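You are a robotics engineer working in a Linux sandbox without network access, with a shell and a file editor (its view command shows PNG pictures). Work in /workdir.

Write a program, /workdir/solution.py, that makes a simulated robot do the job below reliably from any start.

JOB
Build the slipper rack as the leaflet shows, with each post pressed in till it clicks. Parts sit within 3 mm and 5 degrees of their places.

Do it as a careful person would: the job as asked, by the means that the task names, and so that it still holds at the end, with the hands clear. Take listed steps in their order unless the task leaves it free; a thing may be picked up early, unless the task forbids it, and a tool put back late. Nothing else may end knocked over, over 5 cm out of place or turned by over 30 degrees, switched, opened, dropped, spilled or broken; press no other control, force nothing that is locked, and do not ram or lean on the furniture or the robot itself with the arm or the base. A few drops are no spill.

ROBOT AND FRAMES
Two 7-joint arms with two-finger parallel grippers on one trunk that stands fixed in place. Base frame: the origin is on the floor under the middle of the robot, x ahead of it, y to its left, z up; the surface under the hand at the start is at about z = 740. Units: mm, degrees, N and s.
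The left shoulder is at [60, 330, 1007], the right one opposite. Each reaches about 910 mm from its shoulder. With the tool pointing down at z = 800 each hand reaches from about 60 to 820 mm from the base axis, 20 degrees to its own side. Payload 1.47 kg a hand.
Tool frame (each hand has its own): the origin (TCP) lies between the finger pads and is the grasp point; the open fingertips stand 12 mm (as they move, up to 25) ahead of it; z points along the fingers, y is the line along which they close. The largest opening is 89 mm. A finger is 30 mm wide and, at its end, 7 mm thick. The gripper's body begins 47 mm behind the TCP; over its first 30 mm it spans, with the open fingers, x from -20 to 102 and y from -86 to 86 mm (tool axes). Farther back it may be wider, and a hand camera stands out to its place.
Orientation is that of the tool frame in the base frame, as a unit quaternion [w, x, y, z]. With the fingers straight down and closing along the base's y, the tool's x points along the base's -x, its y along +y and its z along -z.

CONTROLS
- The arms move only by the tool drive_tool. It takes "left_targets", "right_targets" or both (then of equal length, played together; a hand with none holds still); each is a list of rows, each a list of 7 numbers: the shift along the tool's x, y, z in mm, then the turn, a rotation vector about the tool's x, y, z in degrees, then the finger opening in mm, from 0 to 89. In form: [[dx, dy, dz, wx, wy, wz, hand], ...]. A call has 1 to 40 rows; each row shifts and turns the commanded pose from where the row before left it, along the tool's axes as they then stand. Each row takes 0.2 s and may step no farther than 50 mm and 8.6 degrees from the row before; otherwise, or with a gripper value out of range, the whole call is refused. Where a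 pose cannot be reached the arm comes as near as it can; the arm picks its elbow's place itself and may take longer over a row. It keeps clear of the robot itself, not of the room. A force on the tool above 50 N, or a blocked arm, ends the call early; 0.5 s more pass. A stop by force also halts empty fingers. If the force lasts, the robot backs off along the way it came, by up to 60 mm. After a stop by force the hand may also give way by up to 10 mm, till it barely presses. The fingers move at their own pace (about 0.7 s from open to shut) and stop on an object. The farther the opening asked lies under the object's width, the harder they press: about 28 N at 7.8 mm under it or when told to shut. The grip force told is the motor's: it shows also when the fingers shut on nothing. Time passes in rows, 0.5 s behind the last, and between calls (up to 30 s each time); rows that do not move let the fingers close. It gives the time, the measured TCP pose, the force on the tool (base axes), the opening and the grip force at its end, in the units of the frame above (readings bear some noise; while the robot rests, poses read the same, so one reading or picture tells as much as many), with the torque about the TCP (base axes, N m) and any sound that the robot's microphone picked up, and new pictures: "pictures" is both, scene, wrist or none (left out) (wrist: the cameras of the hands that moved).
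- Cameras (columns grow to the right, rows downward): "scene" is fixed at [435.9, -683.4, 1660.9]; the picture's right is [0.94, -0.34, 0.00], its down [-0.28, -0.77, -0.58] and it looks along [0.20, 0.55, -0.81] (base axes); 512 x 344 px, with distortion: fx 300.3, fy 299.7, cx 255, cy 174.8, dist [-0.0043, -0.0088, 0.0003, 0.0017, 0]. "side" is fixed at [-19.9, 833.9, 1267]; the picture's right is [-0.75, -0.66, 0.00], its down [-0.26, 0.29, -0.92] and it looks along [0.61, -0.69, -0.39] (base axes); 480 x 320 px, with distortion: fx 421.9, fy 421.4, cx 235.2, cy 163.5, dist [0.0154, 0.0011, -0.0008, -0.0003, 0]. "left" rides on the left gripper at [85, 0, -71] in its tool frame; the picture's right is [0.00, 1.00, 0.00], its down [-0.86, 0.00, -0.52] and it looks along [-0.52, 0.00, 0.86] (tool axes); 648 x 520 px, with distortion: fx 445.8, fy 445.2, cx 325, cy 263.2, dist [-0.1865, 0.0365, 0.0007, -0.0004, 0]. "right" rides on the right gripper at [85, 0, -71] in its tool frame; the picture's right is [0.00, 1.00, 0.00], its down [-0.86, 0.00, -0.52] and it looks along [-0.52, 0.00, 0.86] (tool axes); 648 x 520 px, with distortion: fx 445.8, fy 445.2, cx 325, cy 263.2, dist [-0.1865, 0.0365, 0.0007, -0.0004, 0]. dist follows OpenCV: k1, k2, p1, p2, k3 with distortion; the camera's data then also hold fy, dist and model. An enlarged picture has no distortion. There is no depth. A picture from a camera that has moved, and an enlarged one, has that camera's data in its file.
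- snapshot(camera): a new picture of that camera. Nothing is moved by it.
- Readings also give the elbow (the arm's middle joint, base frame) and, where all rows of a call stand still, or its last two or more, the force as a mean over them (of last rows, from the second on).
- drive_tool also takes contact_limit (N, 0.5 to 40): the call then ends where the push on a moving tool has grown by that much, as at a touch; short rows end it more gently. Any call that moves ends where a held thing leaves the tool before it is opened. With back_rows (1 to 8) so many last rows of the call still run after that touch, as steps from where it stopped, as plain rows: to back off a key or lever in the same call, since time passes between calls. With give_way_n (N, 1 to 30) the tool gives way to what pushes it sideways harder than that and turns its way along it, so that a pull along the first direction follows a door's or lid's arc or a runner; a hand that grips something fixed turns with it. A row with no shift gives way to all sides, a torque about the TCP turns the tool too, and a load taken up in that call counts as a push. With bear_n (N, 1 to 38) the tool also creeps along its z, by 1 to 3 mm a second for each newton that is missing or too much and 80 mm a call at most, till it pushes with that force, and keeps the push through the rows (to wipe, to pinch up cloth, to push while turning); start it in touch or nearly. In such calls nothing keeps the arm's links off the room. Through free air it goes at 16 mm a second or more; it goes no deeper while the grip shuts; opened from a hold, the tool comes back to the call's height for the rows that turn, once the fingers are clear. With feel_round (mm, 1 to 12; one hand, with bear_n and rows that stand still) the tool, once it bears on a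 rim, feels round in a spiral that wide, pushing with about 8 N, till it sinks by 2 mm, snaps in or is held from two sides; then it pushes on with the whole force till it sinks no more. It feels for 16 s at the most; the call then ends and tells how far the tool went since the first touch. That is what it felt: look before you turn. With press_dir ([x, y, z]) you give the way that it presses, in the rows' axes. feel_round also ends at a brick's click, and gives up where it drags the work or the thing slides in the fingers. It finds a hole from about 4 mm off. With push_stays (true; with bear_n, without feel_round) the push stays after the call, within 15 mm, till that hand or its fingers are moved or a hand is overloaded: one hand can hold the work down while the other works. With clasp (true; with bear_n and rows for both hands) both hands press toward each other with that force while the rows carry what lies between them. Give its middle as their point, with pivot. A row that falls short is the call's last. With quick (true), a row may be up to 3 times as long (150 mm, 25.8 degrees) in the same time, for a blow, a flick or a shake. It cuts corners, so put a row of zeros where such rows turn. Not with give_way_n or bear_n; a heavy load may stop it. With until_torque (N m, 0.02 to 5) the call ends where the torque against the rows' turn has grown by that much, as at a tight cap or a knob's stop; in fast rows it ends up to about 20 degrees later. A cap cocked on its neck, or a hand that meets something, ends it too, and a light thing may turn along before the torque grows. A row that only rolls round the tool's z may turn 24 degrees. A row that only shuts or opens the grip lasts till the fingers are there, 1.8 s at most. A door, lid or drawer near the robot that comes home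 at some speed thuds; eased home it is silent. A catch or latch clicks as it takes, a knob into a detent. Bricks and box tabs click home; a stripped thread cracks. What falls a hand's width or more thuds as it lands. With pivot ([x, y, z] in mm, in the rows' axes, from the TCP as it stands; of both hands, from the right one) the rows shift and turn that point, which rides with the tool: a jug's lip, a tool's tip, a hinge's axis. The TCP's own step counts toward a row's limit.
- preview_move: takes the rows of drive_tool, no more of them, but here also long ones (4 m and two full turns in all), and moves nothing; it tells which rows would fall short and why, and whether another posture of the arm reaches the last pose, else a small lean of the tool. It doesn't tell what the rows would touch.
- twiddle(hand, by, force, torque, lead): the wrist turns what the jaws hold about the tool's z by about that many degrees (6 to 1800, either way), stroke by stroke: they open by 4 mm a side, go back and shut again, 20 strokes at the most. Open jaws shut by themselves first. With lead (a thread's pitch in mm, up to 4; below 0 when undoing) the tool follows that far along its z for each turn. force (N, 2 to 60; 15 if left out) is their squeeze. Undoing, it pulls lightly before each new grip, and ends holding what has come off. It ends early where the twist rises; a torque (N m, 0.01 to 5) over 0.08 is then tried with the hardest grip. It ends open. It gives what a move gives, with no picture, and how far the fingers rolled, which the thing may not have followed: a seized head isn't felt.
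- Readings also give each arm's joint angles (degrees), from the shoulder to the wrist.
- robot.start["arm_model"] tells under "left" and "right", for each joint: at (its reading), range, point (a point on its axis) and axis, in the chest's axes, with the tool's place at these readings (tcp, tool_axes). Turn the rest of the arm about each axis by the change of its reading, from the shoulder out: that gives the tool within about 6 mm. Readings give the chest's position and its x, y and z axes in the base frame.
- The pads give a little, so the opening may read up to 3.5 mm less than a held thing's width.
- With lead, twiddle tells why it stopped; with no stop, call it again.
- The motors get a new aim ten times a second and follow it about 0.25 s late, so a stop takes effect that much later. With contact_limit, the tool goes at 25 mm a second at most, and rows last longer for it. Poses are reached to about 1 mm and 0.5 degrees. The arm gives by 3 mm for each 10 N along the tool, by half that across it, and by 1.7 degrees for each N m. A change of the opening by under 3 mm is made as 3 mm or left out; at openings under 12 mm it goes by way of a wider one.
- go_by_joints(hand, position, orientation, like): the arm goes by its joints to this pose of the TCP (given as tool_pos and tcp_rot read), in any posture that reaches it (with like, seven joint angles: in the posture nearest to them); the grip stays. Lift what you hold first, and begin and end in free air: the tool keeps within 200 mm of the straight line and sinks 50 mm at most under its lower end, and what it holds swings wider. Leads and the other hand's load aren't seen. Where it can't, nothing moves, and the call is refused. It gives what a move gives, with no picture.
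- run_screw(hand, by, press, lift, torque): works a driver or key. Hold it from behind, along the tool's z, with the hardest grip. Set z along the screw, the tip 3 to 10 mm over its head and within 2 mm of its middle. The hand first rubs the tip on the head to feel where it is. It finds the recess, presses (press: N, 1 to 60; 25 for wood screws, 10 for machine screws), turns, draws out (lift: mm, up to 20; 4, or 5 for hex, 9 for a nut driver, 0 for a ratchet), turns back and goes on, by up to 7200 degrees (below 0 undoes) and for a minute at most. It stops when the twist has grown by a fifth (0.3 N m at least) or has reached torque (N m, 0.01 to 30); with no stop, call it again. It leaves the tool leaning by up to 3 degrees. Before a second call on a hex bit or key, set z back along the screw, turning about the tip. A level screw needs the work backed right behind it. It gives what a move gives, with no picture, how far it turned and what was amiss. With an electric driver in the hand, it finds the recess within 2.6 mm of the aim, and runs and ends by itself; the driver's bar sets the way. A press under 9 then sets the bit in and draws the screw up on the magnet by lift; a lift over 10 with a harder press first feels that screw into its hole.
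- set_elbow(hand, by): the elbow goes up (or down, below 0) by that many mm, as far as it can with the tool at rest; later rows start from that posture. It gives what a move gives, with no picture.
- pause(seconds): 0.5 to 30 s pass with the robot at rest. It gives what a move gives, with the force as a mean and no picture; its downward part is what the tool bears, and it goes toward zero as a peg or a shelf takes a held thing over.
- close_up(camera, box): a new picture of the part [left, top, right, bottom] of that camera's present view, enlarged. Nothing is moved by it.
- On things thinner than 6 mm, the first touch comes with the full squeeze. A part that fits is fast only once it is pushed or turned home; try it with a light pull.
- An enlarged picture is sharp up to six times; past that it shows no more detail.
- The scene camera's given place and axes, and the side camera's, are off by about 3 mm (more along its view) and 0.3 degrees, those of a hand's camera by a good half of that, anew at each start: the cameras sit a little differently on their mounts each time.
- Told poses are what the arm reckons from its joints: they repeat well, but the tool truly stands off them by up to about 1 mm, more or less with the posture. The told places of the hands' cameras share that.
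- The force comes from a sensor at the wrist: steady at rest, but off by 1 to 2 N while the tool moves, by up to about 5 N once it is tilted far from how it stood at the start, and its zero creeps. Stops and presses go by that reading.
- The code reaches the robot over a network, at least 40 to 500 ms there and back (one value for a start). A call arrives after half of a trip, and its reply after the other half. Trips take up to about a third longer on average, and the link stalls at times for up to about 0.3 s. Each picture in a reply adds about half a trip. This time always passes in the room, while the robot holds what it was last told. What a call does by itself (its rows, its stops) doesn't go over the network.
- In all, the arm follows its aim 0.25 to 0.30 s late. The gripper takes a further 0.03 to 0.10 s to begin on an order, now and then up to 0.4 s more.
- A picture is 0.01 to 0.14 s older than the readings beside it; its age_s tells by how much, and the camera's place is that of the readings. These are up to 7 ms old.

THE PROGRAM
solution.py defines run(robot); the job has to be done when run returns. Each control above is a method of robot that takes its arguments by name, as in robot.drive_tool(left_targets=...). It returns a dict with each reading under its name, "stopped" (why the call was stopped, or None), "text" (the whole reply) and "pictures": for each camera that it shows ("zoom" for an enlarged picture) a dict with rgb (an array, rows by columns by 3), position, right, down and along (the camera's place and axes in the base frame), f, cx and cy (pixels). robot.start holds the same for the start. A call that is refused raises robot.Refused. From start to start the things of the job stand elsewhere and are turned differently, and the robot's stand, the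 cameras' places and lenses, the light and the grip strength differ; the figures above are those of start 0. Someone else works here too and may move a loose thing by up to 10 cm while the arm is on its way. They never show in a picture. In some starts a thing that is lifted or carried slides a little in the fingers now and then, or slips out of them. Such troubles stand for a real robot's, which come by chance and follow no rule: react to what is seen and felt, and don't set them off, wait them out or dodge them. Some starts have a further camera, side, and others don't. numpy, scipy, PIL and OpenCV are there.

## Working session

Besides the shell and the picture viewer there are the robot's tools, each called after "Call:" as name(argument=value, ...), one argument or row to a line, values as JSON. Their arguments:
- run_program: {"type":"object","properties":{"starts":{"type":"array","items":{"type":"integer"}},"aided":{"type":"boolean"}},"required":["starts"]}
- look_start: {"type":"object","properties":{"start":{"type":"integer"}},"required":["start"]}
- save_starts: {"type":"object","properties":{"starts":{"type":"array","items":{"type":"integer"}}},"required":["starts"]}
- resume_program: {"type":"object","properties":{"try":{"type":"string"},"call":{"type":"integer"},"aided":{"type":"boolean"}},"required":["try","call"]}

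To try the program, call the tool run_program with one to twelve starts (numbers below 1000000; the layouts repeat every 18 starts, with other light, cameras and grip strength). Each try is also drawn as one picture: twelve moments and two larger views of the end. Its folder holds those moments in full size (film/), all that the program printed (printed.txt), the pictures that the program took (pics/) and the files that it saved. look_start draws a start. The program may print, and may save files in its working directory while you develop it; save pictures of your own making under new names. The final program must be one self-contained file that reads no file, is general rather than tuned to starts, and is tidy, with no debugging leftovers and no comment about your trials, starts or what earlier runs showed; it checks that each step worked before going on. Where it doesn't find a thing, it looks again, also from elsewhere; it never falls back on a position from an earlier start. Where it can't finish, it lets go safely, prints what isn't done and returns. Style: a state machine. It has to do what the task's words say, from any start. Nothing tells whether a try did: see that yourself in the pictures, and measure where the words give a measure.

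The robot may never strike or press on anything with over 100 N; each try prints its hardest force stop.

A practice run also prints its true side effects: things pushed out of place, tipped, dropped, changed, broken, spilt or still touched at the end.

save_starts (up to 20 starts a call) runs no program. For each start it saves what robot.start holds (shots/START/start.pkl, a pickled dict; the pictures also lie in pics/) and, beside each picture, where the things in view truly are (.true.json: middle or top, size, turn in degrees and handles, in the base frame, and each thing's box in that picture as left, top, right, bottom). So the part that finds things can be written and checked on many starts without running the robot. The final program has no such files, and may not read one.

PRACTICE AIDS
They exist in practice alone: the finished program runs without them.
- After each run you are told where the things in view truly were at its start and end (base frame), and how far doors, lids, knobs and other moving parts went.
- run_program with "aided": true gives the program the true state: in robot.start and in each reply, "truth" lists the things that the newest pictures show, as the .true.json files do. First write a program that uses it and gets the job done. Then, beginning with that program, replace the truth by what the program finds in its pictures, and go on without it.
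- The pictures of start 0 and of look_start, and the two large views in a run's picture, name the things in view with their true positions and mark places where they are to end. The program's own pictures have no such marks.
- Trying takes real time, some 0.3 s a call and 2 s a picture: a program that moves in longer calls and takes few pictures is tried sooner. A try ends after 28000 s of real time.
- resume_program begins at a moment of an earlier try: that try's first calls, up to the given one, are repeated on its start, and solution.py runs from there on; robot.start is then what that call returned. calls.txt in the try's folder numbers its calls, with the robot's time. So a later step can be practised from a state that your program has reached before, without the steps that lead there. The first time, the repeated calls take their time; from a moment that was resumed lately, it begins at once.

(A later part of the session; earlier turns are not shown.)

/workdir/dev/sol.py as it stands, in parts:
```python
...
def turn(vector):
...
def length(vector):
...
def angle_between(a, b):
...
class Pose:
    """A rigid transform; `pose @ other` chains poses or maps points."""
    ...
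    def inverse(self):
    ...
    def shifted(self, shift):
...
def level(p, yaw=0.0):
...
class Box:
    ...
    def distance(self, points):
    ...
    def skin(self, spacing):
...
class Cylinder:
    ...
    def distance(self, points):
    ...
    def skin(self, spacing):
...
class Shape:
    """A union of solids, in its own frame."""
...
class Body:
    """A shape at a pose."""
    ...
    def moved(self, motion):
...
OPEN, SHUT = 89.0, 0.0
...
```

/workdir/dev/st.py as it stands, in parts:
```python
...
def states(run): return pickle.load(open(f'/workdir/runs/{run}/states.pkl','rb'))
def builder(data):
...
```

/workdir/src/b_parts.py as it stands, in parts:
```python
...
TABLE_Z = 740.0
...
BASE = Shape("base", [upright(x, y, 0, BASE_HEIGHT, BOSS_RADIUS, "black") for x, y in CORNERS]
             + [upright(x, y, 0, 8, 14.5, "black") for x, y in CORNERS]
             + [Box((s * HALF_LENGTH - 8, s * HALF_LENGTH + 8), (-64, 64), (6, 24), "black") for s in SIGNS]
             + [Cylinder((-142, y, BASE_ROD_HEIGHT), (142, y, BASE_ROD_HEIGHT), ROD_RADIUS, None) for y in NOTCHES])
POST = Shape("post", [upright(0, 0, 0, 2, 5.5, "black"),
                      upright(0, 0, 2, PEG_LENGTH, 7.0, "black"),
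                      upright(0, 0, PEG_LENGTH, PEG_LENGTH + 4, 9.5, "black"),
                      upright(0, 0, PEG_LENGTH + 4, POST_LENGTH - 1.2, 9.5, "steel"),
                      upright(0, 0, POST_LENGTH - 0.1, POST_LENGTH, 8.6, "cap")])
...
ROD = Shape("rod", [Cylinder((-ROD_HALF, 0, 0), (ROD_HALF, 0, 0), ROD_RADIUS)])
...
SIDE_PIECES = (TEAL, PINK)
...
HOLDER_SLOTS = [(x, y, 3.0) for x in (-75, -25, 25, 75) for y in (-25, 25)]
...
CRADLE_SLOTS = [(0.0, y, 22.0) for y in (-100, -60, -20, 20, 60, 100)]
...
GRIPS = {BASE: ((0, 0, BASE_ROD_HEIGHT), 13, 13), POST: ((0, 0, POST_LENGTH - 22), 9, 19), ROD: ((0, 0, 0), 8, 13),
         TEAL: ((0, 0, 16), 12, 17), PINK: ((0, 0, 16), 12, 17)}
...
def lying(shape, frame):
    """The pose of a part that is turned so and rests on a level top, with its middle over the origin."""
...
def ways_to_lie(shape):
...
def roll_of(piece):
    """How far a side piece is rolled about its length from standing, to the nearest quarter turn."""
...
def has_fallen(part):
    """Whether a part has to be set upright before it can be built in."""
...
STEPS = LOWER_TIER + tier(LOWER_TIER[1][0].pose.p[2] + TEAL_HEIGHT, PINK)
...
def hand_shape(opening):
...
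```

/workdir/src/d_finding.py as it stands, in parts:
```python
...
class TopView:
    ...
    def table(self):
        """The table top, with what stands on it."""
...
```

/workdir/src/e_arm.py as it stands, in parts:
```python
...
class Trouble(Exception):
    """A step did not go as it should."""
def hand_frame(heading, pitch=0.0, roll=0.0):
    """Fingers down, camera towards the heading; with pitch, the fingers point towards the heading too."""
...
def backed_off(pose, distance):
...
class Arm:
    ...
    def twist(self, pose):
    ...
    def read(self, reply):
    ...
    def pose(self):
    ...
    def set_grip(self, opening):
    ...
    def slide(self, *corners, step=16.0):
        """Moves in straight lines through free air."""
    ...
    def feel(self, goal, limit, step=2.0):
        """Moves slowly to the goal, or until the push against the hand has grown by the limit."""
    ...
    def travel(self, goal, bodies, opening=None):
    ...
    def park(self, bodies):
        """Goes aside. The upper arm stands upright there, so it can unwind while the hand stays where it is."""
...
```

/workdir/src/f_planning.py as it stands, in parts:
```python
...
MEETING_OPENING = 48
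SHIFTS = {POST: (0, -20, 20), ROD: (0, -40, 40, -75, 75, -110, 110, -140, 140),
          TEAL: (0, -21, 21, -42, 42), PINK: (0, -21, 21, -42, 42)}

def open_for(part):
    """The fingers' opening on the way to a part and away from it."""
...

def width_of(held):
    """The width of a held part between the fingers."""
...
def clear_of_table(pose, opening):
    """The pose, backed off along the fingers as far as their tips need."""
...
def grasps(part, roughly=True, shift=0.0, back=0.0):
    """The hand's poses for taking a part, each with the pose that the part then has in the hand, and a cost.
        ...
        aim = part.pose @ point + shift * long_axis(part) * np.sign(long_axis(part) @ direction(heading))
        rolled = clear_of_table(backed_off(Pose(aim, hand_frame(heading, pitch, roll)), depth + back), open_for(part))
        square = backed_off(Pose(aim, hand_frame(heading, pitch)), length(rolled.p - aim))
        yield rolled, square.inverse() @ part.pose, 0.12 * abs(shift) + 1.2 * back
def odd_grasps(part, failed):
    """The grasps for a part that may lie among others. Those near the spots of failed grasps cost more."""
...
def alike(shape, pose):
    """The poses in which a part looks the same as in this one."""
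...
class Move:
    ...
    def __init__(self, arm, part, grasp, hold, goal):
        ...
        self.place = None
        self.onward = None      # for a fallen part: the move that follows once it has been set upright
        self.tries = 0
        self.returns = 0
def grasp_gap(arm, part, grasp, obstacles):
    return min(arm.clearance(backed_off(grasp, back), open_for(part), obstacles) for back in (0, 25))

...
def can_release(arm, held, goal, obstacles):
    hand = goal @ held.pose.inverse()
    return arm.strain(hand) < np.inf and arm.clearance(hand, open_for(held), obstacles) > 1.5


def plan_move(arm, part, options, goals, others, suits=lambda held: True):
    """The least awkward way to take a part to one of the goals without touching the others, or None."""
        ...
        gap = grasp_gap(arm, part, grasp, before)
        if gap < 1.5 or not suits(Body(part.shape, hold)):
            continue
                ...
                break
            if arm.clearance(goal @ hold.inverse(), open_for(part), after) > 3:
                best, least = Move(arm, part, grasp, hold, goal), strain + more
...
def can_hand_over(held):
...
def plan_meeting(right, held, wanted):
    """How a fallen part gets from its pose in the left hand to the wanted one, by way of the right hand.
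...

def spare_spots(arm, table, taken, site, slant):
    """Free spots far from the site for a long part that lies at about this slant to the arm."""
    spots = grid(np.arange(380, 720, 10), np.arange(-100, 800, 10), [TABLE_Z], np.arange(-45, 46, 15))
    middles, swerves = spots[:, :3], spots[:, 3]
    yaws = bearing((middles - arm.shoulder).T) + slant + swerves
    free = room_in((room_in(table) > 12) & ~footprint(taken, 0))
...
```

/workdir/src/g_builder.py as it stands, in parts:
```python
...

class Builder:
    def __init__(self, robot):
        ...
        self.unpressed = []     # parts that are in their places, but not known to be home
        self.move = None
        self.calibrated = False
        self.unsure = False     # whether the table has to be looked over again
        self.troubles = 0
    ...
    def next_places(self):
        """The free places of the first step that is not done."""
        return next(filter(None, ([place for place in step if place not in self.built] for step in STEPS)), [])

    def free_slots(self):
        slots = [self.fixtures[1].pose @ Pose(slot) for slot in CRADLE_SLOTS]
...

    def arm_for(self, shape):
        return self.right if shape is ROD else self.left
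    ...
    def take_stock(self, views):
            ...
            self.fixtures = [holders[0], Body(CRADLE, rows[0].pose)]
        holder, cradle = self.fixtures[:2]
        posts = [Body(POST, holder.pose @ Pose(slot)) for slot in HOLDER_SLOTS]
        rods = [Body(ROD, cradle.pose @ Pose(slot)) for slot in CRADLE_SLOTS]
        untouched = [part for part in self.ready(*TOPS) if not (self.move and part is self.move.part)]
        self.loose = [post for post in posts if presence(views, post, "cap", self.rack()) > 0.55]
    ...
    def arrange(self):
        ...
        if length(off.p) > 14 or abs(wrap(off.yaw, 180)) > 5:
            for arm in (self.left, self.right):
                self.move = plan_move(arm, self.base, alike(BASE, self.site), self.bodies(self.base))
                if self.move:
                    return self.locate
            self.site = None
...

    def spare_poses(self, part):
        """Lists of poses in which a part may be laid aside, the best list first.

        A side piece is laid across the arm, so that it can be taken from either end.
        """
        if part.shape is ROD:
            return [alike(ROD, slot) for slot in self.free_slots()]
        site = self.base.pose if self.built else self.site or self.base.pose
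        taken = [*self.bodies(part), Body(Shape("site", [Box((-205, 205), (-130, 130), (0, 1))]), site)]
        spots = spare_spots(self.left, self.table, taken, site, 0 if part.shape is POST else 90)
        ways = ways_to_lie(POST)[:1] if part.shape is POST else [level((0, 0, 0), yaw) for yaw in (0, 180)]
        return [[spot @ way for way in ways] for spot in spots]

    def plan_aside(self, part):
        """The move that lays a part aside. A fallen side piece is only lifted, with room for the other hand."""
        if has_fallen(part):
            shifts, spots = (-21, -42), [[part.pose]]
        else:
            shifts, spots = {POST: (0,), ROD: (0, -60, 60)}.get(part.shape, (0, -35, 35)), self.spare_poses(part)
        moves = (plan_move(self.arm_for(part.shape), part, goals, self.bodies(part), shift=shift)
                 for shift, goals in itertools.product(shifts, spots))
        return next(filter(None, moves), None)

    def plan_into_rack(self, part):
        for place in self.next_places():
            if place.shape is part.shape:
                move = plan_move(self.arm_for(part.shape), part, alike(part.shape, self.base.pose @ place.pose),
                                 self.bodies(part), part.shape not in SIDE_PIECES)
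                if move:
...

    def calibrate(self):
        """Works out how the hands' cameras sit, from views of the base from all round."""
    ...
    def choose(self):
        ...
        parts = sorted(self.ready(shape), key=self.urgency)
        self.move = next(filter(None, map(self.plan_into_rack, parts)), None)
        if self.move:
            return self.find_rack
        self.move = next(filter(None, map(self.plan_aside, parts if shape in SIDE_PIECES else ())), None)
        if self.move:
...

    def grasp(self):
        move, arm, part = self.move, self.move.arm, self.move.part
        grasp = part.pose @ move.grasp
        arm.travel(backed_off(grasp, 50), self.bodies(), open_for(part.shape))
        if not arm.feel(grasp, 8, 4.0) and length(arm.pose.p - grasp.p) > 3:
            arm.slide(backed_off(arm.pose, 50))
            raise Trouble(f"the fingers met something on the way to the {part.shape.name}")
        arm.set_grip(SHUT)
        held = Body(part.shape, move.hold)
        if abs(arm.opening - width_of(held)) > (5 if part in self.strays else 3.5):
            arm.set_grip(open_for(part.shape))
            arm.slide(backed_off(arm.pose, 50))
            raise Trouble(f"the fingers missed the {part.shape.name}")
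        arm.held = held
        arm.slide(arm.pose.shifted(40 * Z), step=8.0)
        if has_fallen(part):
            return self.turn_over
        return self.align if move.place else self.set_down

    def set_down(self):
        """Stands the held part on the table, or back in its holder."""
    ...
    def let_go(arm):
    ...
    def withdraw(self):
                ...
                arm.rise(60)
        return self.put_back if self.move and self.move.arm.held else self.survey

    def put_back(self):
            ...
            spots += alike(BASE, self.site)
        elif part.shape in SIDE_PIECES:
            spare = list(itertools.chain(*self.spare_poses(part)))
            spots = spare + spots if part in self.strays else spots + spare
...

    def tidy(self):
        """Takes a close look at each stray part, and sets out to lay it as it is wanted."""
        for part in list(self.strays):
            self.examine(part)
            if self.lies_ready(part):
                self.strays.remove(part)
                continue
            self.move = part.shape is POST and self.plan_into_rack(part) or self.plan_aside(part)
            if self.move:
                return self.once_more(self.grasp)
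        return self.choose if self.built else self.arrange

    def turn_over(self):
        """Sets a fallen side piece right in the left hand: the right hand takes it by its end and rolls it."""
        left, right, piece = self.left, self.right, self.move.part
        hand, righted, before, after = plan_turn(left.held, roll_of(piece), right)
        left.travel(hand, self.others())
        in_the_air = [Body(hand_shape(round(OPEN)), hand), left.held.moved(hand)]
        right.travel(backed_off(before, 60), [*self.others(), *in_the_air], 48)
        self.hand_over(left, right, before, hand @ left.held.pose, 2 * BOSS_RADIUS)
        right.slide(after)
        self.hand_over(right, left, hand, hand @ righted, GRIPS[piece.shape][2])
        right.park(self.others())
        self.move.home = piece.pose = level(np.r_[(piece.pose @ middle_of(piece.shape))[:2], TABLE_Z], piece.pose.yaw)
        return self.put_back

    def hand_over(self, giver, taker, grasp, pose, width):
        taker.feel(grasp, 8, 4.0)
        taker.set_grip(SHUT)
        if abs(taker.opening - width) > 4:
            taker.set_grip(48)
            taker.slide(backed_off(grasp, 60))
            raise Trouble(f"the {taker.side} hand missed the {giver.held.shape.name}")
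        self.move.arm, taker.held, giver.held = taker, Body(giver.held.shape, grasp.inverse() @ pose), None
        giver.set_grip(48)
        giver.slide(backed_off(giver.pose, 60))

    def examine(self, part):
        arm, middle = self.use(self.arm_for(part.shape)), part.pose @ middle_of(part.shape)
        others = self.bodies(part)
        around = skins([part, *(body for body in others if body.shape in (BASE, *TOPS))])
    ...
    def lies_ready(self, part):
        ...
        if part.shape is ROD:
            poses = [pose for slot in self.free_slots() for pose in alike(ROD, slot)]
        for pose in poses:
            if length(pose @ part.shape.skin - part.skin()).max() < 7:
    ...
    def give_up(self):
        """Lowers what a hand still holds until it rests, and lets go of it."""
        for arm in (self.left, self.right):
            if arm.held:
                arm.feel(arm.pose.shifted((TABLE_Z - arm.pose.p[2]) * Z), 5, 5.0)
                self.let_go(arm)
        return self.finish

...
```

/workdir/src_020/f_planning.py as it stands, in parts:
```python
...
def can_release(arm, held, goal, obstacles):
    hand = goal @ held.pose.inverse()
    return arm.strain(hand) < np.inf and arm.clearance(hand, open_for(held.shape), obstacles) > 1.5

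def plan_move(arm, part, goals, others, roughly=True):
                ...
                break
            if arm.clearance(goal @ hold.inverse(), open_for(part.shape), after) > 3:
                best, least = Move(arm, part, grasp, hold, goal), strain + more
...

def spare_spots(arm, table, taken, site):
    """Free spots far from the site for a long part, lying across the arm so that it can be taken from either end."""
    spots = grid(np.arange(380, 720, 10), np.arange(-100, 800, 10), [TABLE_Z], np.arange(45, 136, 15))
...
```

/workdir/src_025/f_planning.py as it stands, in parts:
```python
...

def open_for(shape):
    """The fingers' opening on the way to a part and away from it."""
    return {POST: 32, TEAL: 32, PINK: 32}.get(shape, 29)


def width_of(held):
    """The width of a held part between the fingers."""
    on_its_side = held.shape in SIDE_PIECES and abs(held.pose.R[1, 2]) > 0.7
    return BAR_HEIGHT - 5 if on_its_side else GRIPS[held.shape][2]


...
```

```bash
cd /workdir; python - <<'E'
def sub(f,a,b,n=1):
    s=open(f).read();assert s.count(a)>=1,(f,a);open(f,'w').write(s.replace(a,b) if n==0 else s.replace(a,b,n))
def cut(f,a,b,new):
    s=open(f).read();i=s.index(a);j=s.index(b,i);open(f,'w').write(s[:i]+new+s[j:])
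f='src/f_planning.py'
cut(f,"def open_for(part):","def width_of(",'''def open_for(shape):
    """The fingers' opening on the way to a part and away from it."""
    return 29 if shape in (ROD, BASE) else 32


def open_to_take(part):
    return open_for(part.shape) + 6 * (part.shape in SIDE_PIECES and has_fallen(part))


''')
sub(f,'''        rolled = clear_of_table(backed_off(Pose(aim, hand_frame(heading, pitch, roll)), depth + back), open_for(part))
''','''        rolled = backed_off(Pose(aim, hand_frame(heading, pitch, roll)), depth + back)
        rolled = clear_of_table(rolled, open_to_take(part))
''')
sub(f,"backed_off(grasp, back), open_for(part), obstacles)","backed_off(grasp, back), open_to_take(part), obstacles)")
sub(f,"open_for(held)","open_for(held.shape)")
sub(f,"hold.inverse(), open_for(part), after)","hold.inverse(), open_for(part.shape), after)")
sub(f,"        self.onward = None      # for a fallen part: the move that follows once it has been set upright\n","")
sub(f,'''def spare_spots(arm, table, taken, site, slant):
    """Free spots far from the site for a long part that lies at about this slant to the arm."""''','''def spare_spots(arm, table, taken, site):
    """Free spots far from the site for a long part. It lies across the arm, so that it can be taken either way."""''')
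sub(f,"+ slant + swerves","+ 90 + swerves")
sub(f,"suits=lambda held: True","suits=None")
sub(f,"if gap < 1.5 or not suits(Body(part.shape, hold)):","if gap < 1.5 or suits and not suits(Body(part.shape, hold)):")

f='src/g_builder.py'
cut(f,"    def free_slots(self):","    def arm_for(",'''    def slots(self, shape):
        fixture, slots = (self.fixtures[0], HOLDER_SLOTS) if shape is POST else (self.fixtures[1], CRADLE_SLOTS)
        return [fixture.pose @ Pose(slot) for slot in slots]

    def free_slots(self, shape):
        return [slot for slot in self.slots(shape)
                if all(length(part.pose.p - slot.p) > 25 for part in self.ready(shape))]

''')
sub(f,'''        holder, cradle = self.fixtures[:2]
        posts = [Body(POST, holder.pose @ Pose(slot)) for slot in HOLDER_SLOTS]
        rods = [Body(ROD, cradle.pose @ Pose(slot)) for slot in CRADLE_SLOTS]
''','''        posts, rods = ([Body(shape, slot) for slot in self.slots(shape)] for shape in (POST, ROD))
''')
sub(f,'''                self.move = plan_move(arm, self.base, alike(BASE, self.site), self.bodies(self.base))
''','''                self.move = plan_move(arm, self.base, grasps(self.base), alike(BASE, self.site), self.bodies(self.base))
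''')
cut(f,"    def spare_poses(self, part):","    def calibrate(",'''    def spare_poses(self, part):
        """Lists of poses in which a part may be laid aside as it lies, the best list first."""
        if part.shape is ROD:
            return [alike(ROD, slot) for slot in self.free_slots(ROD)]
        site = self.base.pose if self.built else self.site or self.base.pose
        taken = [*self.bodies(part), Body(Shape("site", [Box((-205, 205), (-130, 130), (0, 1))]), site)]
        way = lying(part.shape, turn(90 * Y if part.shape is POST else roll_of(part) * X))
        return [[spot @ level((0, 0, 0), yaw) @ way for yaw in (0, 180)]
                for spot in spare_spots(self.left, self.table, taken, site)]

    def plan_aside(self, part, suits=None):
        """The move that lays a part aside, with the usual grasp if it can."""
        choices = [list(odd_grasps(part, self.failed_grasps))]
        if part not in self.strays:
            choices.insert(0, list(grasps(part)))
        return first_of(plan_move(self.arm_for(part.shape), part, options, goals, self.bodies(part), suits)
                        for options, goals in itertools.product(choices, self.spare_poses(part)))

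    def plan_into_rack(self, part):
        for place in self.next_places():
            move = plan_move(self.arm_for(part.shape), part, grasps(part, part.shape not in SIDE_PIECES),
                             alike(part.shape, self.base.pose @ place.pose), self.bodies(part))
            if move:
                move.place, move.goal = place, self.base.pose.inverse() @ move.goal
                return move
        return None

''')
sub(f,"next(filter(None, map(self.plan_into_rack, parts)), None)","first_of(map(self.plan_into_rack, parts))")
sub(f,"next(filter(None, map(self.plan_aside, parts if shape in SIDE_PIECES else ())), None)","first_of(map(self.plan_aside, parts if shape in SIDE_PIECES else ()))")
sub(f,"return next(filter(None, ([place for place in step if place not in self.built] for step in STEPS)), [])","return first_of([place for place in step if place not in self.built] for step in STEPS) or []")
sub(f,"class Builder:","def first_of(results):\n    return next(filter(None, results), None)\n\n\nclass Builder:")
sub(f,"        self.move = None\n        self.calibrated","        self.move = None\n        self.failed_grasps = []\n        self.calibrated")
cut(f,"    def grasp(self):","    def set_down(",'''    def grasp(self):
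        move, arm, part = self.move, self.move.arm, self.move.part
        grasp, held = part.pose @ move.grasp, Body(part.shape, move.hold)
        arm.travel(backed_off(grasp, 50), self.bodies(), open_to_take(part))
        if arm.feel(grasp, 8, 4.0) or length(arm.pose.p - grasp.p) < 3:
            arm.set_grip(SHUT)
        if arm.grip != SHUT or abs(arm.opening - width_of(held)) > (7.5 if part in self.strays else 3.5):
            self.failed_grasps.append(grasp.p)
            arm.set_grip(open_to_take(part))
            arm.slide(backed_off(arm.pose, 50))
            raise Trouble(f"the fingers did not get hold of the {part.shape.name}")
        arm.held = held
        arm.slide(arm.pose.shifted(40 * Z), step=8.0)
        if has_fallen(part) and can_hand_over(held):
            return self.turn_over
        return self.align if move.place else self.set_down

''')
sub(f,'''        return self.put_back if self.move and self.move.arm.held else self.survey
''','''            if arm.held and arm is not self.move.arm:
                self.lay_down(arm)
        return self.put_back if self.move and self.move.arm.held else self.survey

    def lay_down(self, arm):
        """Lowers what a hand holds until it rests, and lets go of it."""
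        arm.feel(arm.pose.shifted((TABLE_Z - arm.pose.p[2]) * Z), 5, 5.0)
        self.let_go(arm)
''')
sub(f,'''        """Lowers what a hand still holds until it rests, and lets go of it."""
        for arm in (self.left, self.right):
            if arm.held:
                arm.feel(arm.pose.shifted((TABLE_Z - arm.pose.p[2]) * Z), 5, 5.0)
                self.let_go(arm)
''','''        for arm in (self.left, self.right):
            if arm.held:
                self.lay_down(arm)
''')
sub(f,'''        elif part.shape in SIDE_PIECES:
            spare =''','''        elif part.shape in SIDE_PIECES or part in self.strays and (part.shape is ROD or has_fallen(part)):
            spare =''')
cut(f,"    def tidy(self):","    def examine(",'''    def tidy(self):
        """Takes a close look at each stray part, and sets out to lay it as it is wanted. A post waits for its turn."""
        for part in list(self.strays):
            if part.shape is POST and all(place.shape is not POST for place in self.next_places()):
                continue
            self.examine(part)
            if self.lies_ready(part):
                self.strays.remove(part)
                continue
            self.move = has_fallen(part) and self.plan_aside(part, can_hand_over) or self.plan_aside(part)
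            if self.move:
                return self.once_more(self.grasp)
        return self.choose if self.built else self.arrange

    def turn_over(self):
        """Sets a fallen part upright in the left hand: the right hand takes it by one end and passes it back."""
        left, right, part = self.left, self.right, self.move.part
        onward = self.plan_onward(part)
        (offering, taking), (retaking, giving) = plan_meeting(right, left.held, onward.hold)
        left.travel(offering, self.others())
        in_the_air = [Body(hand_shape(MEETING_OPENING), offering), left.held.moved(offering)]
        right.travel(backed_off(taking, 60), [*self.others(), *in_the_air], MEETING_OPENING)
        self.hand_over(left, right, taking, offering @ left.held.pose)
        left.slide(backed_off(retaking, 75))
        right.slide(giving)
        self.hand_over(right, left, retaking, retaking @ onward.hold)
        self.move, part.pose = onward, onward.home
        right.park(self.others())
        return self.align if onward.place else self.put_back

    def plan_onward(self, part):
        """The move of a fallen part as if it had stood upright: a post in the holder, a side piece on the table."""
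        if part.shape is POST:
            move = first_of(self.plan_into_rack(Body(POST, slot)) for slot in self.free_slots(POST))
            if not move:
                raise Trouble("no post can be taken to its place")
            move.part = part
            return move
        move, point = copy.copy(self.move), np.array(GRIPS[part.shape][0])
        move.hold = move.hold @ Pose(point, turn(-roll_of(part) * X)) @ Pose(-point)
        move.home = level(np.r_[(part.pose @ point)[:2], TABLE_Z], part.pose.yaw)
        return move

    @staticmethod
    def hand_over(giver, taker, grasp, pose):
        """Passes the part that is at a pose from one hand to the other."""
        shape = giver.held.shape
        taker.feel(grasp, 8, 4.0)
        taker.set_grip(SHUT)
        if taker.opening < GRIPS[shape][2] - 3:
            taker.set_grip(MEETING_OPENING)
            taker.slide(backed_off(grasp, 75))
            raise Trouble(f"the {taker.side} hand did not get hold of the {shape.name}")
        taker.held, giver.held = Body(shape, grasp.inverse() @ pose), None
        giver.set_grip(MEETING_OPENING)
        giver.slide(backed_off(giver.pose, 75))

''')
sub(f,'''            poses = [pose for slot in self.free_slots() for pose in alike(ROD, slot)]
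''','''            slots = [slot @ Pose((np.clip((slot.inverse() @ part.pose.p)[0], -12, 12), 0, 0))
                     for slot in self.free_slots(ROD)]
            poses = [pose for slot in slots for pose in alike(ROD, slot)]
''')
E
python build.py dev/devlog.py; cat > dev/t6.py <<'E'
from st import *
st=[s for s in states('022_start46') if s[0]==184][-1]
b=builder(st[2])
part=Body(POST,level((600,500,740),30)@ways_to_lie(POST)[0]);n=0
up=Body(POST,Pose((600,500,740)))
wants=[h for g,h,c in grasps(up)][::27]
for sh in SHIFTS[POST]:
  for g,hold,c in grasps(part,False,sh):
    held=Body(POST,hold)
    if not can_hand_over(held): continue
    w=wants[n%len(wants)];n+=1
    (a,t),(s,gv)=plan_meeting(b.right,held,w)
    print(sh,'left lean %.0f tw %.0f'%(angle_between(a.R[:,2],-Z),b.left.twist(a)),t.p.round(),t.R[:,2].round(2),'tw %.0f'%b.right.twist(t),'| want',w.R[:,2].round(2),s.R[:,2].round(2),'tw %.0f'%b.left.twist(s),gv.p.round(),gv.R[:,2].round(2),'tw %.0f'%b.right.twist(gv),'gap %.0f'%Body(hand_shape(48),gv).distance(Body(hand_shape(48),s).skin()).min())
for shape in SIDE_PIECES:
  for way in ways_to_lie(shape)[1:]:
    part=Body(shape,level((600,500,740),30)@way)
    print(shape.name,roll_of(part),[''.join('xo'[int(can_hand_over(Body(shape,h)))] for g,h,c in grasps(part,False,sh)) for sh in SHIFTS[shape]])
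E
python dev/t6.py; grep -h presence runs/02[08]_*/log.txt | tr ' ' '\n' | grep '^p[01]' | sort | uniq -c | tr '\n' ' '; grep -B3 'recover.*base is not' runs/028_start1/log.txt | cut -c1-150
```

```text
0 left lean 50 tw -59 [ 450.  -55. 1120.] [-0.    0.77 -0.64] tw 65 | want [ 0.  0. -1.] [ 0. -1. -0.] tw 28 [ 450.  -84. 1100.] [ 0.  1. -0.] tw 73 gap 39
0 left lean 55 tw -60 [ 450.  -60. 1116.] [-0.    0.82 -0.57] tw 67 | want [ 0.5   0.   -0.87] [ 0.26 -0.97 -0.  ] tw 45 [ 433.  -81. 1100.] [ 0.26  0.97 -0.  ] tw 54 gap 37
0 left lean 60 tw -60 [ 450.  -66. 1113.] [-0.    0.87 -0.5 ] tw 68 | want [ 0.34  0.   -0.94] [ 0.17 -0.98 -0.  ] tw 39 [ 439.  -83. 1100.] [ 0.17  0.98 -0.  ] tw 61 gap 37
-20 left lean 45 tw -58 [ 450.  -63. 1138.] [-0.    0.71 -0.71] tw 65 | want [ 0.17  0.   -0.98] [ 0.09 -1.   -0.  ] tw 34 [ 444.  -84. 1100.] [ 0.09  1.   -0.  ] tw 67 gap 38
-20 left lean 50 tw -59 [ 450.  -70. 1132.] [-0.    0.77 -0.64] tw 67 | want [ 0.  0. -1.] [ 0. -1. -0.] tw 28 [ 450.  -84. 1100.] [ 0.  1. -0.] tw 73 gap 39
-20 left lean 55 tw -60 [ 450.  -77. 1128.] [-0.    0.82 -0.57] tw 69 | want [ 0.5   0.   -0.87] [ 0.26 -0.97 -0.  ] tw 45 [ 433.  -81. 1100.] [ 0.26  0.97 -0.  ] tw 54 gap 37
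-20 left lean 60 tw -60 [ 450.  -83. 1123.] [-0.    0.87 -0.5 ] tw 70 | want [ 0.34  0.   -0.94] [ 0.17 -0.98 -0.  ] tw 39 [ 439.  -83. 1100.] [ 0.17  0.98 -0.  ] tw 61 gap 37
teal 180 ['oooooooooo', 'oooooooooo', 'ooxooooxoo', 'oooooooooo', 'xxxxxxxxxx']
teal 90 ['xoxooxoxoo', 'ooxooooxoo', 'xoxooxoxoo', 'oooooooooo', 'xxxooxxxoo']
teal -90 ['xoxooxoxoo', 'ooxooooxoo', 'xoxooxoxoo', 'oooooooooo', 'xxxooxxxoo']
pink 180 ['oooooooooo', 'oooooooooo', 'ooxooooxoo', 'oooooooooo', 'xxxxxxxxxx']
pink 90 ['xoxooxoxoo', 'ooxooooxoo', 'xoxooxoxoo', 'oooooooooo', 'xxxooxxxoo']
pink -90 ['xoxooxoxoo', 'ooxooooxoo', 'xoxooxoxoo', 'oooooooooo', 'xxxooxxxoo']
    235 p0.00       7 p0.05       2 p0.06       3 p0.08      13 p0.11       2 p0.13       4 p0.16       4 p0.18       1 p0.20       5 p0.21       1 p0.23       1 p0.24       1 p0.26       3 p0.29       1 p0.32       6 p0.34       1 p0.36       1 p0.39       4 p0.79       4 p0.84       1 p0.87       5 p0.89       1 p0.92     502 p1.00    fit v[141] base black [-4.2  1.2  0.   0.   0.  -0.  -0.1] share 0.40 n 80 [466.8  57.8 740. ] h90.0 l0.0
   fit v[141] base black+teal+pink+cap [-0.2  1.2  0.   0.   0.  -0.1  0.2] share 0.54 n 287 [466.5  56.9 740. ] h90.0 l0.0
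   fit v[141] base black+teal+pink+cap [-0.9  0.3  0.   0.   0.  -0.   0.2] share 0.54 n 288 [466.5  56.9 740. ] h90.0 l0.0
> recover t 1569.0 call 635 the base is not to be seen
--
   fit v[160] base black [-4.4  3.2  0.   0.   0.  -0.1 -0.1] share 0.42 n 84 [466.8  57.6 740. ] h89.9 l0.0
   fit v[160] base black+teal+pink+cap [-0.3  1.   0.   0.   0.  -0.2  0.2] share 0.53 n 284 [466.5  56.7 740. ] h89.9 l0.0
   fit v[160] base black+teal+pink+cap [-0.8  0.3  0.   0.   0.   0.   0.2] share 0.53 n 284 [466.5  56.7 740. ] h89.9 l0.0
> recover t 1716.4 call 690 the base is not to be seen
```

```bash
cd /workdir && wc -l src/*.py
```

```text
  225 src/a_geometry.py
  135 src/b_parts.py
  295 src/c_vision.py
  224 src/d_finding.py
  250 src/e_arm.py
  222 src/f_planning.py
  600 src/g_builder.py
 1951 total
```

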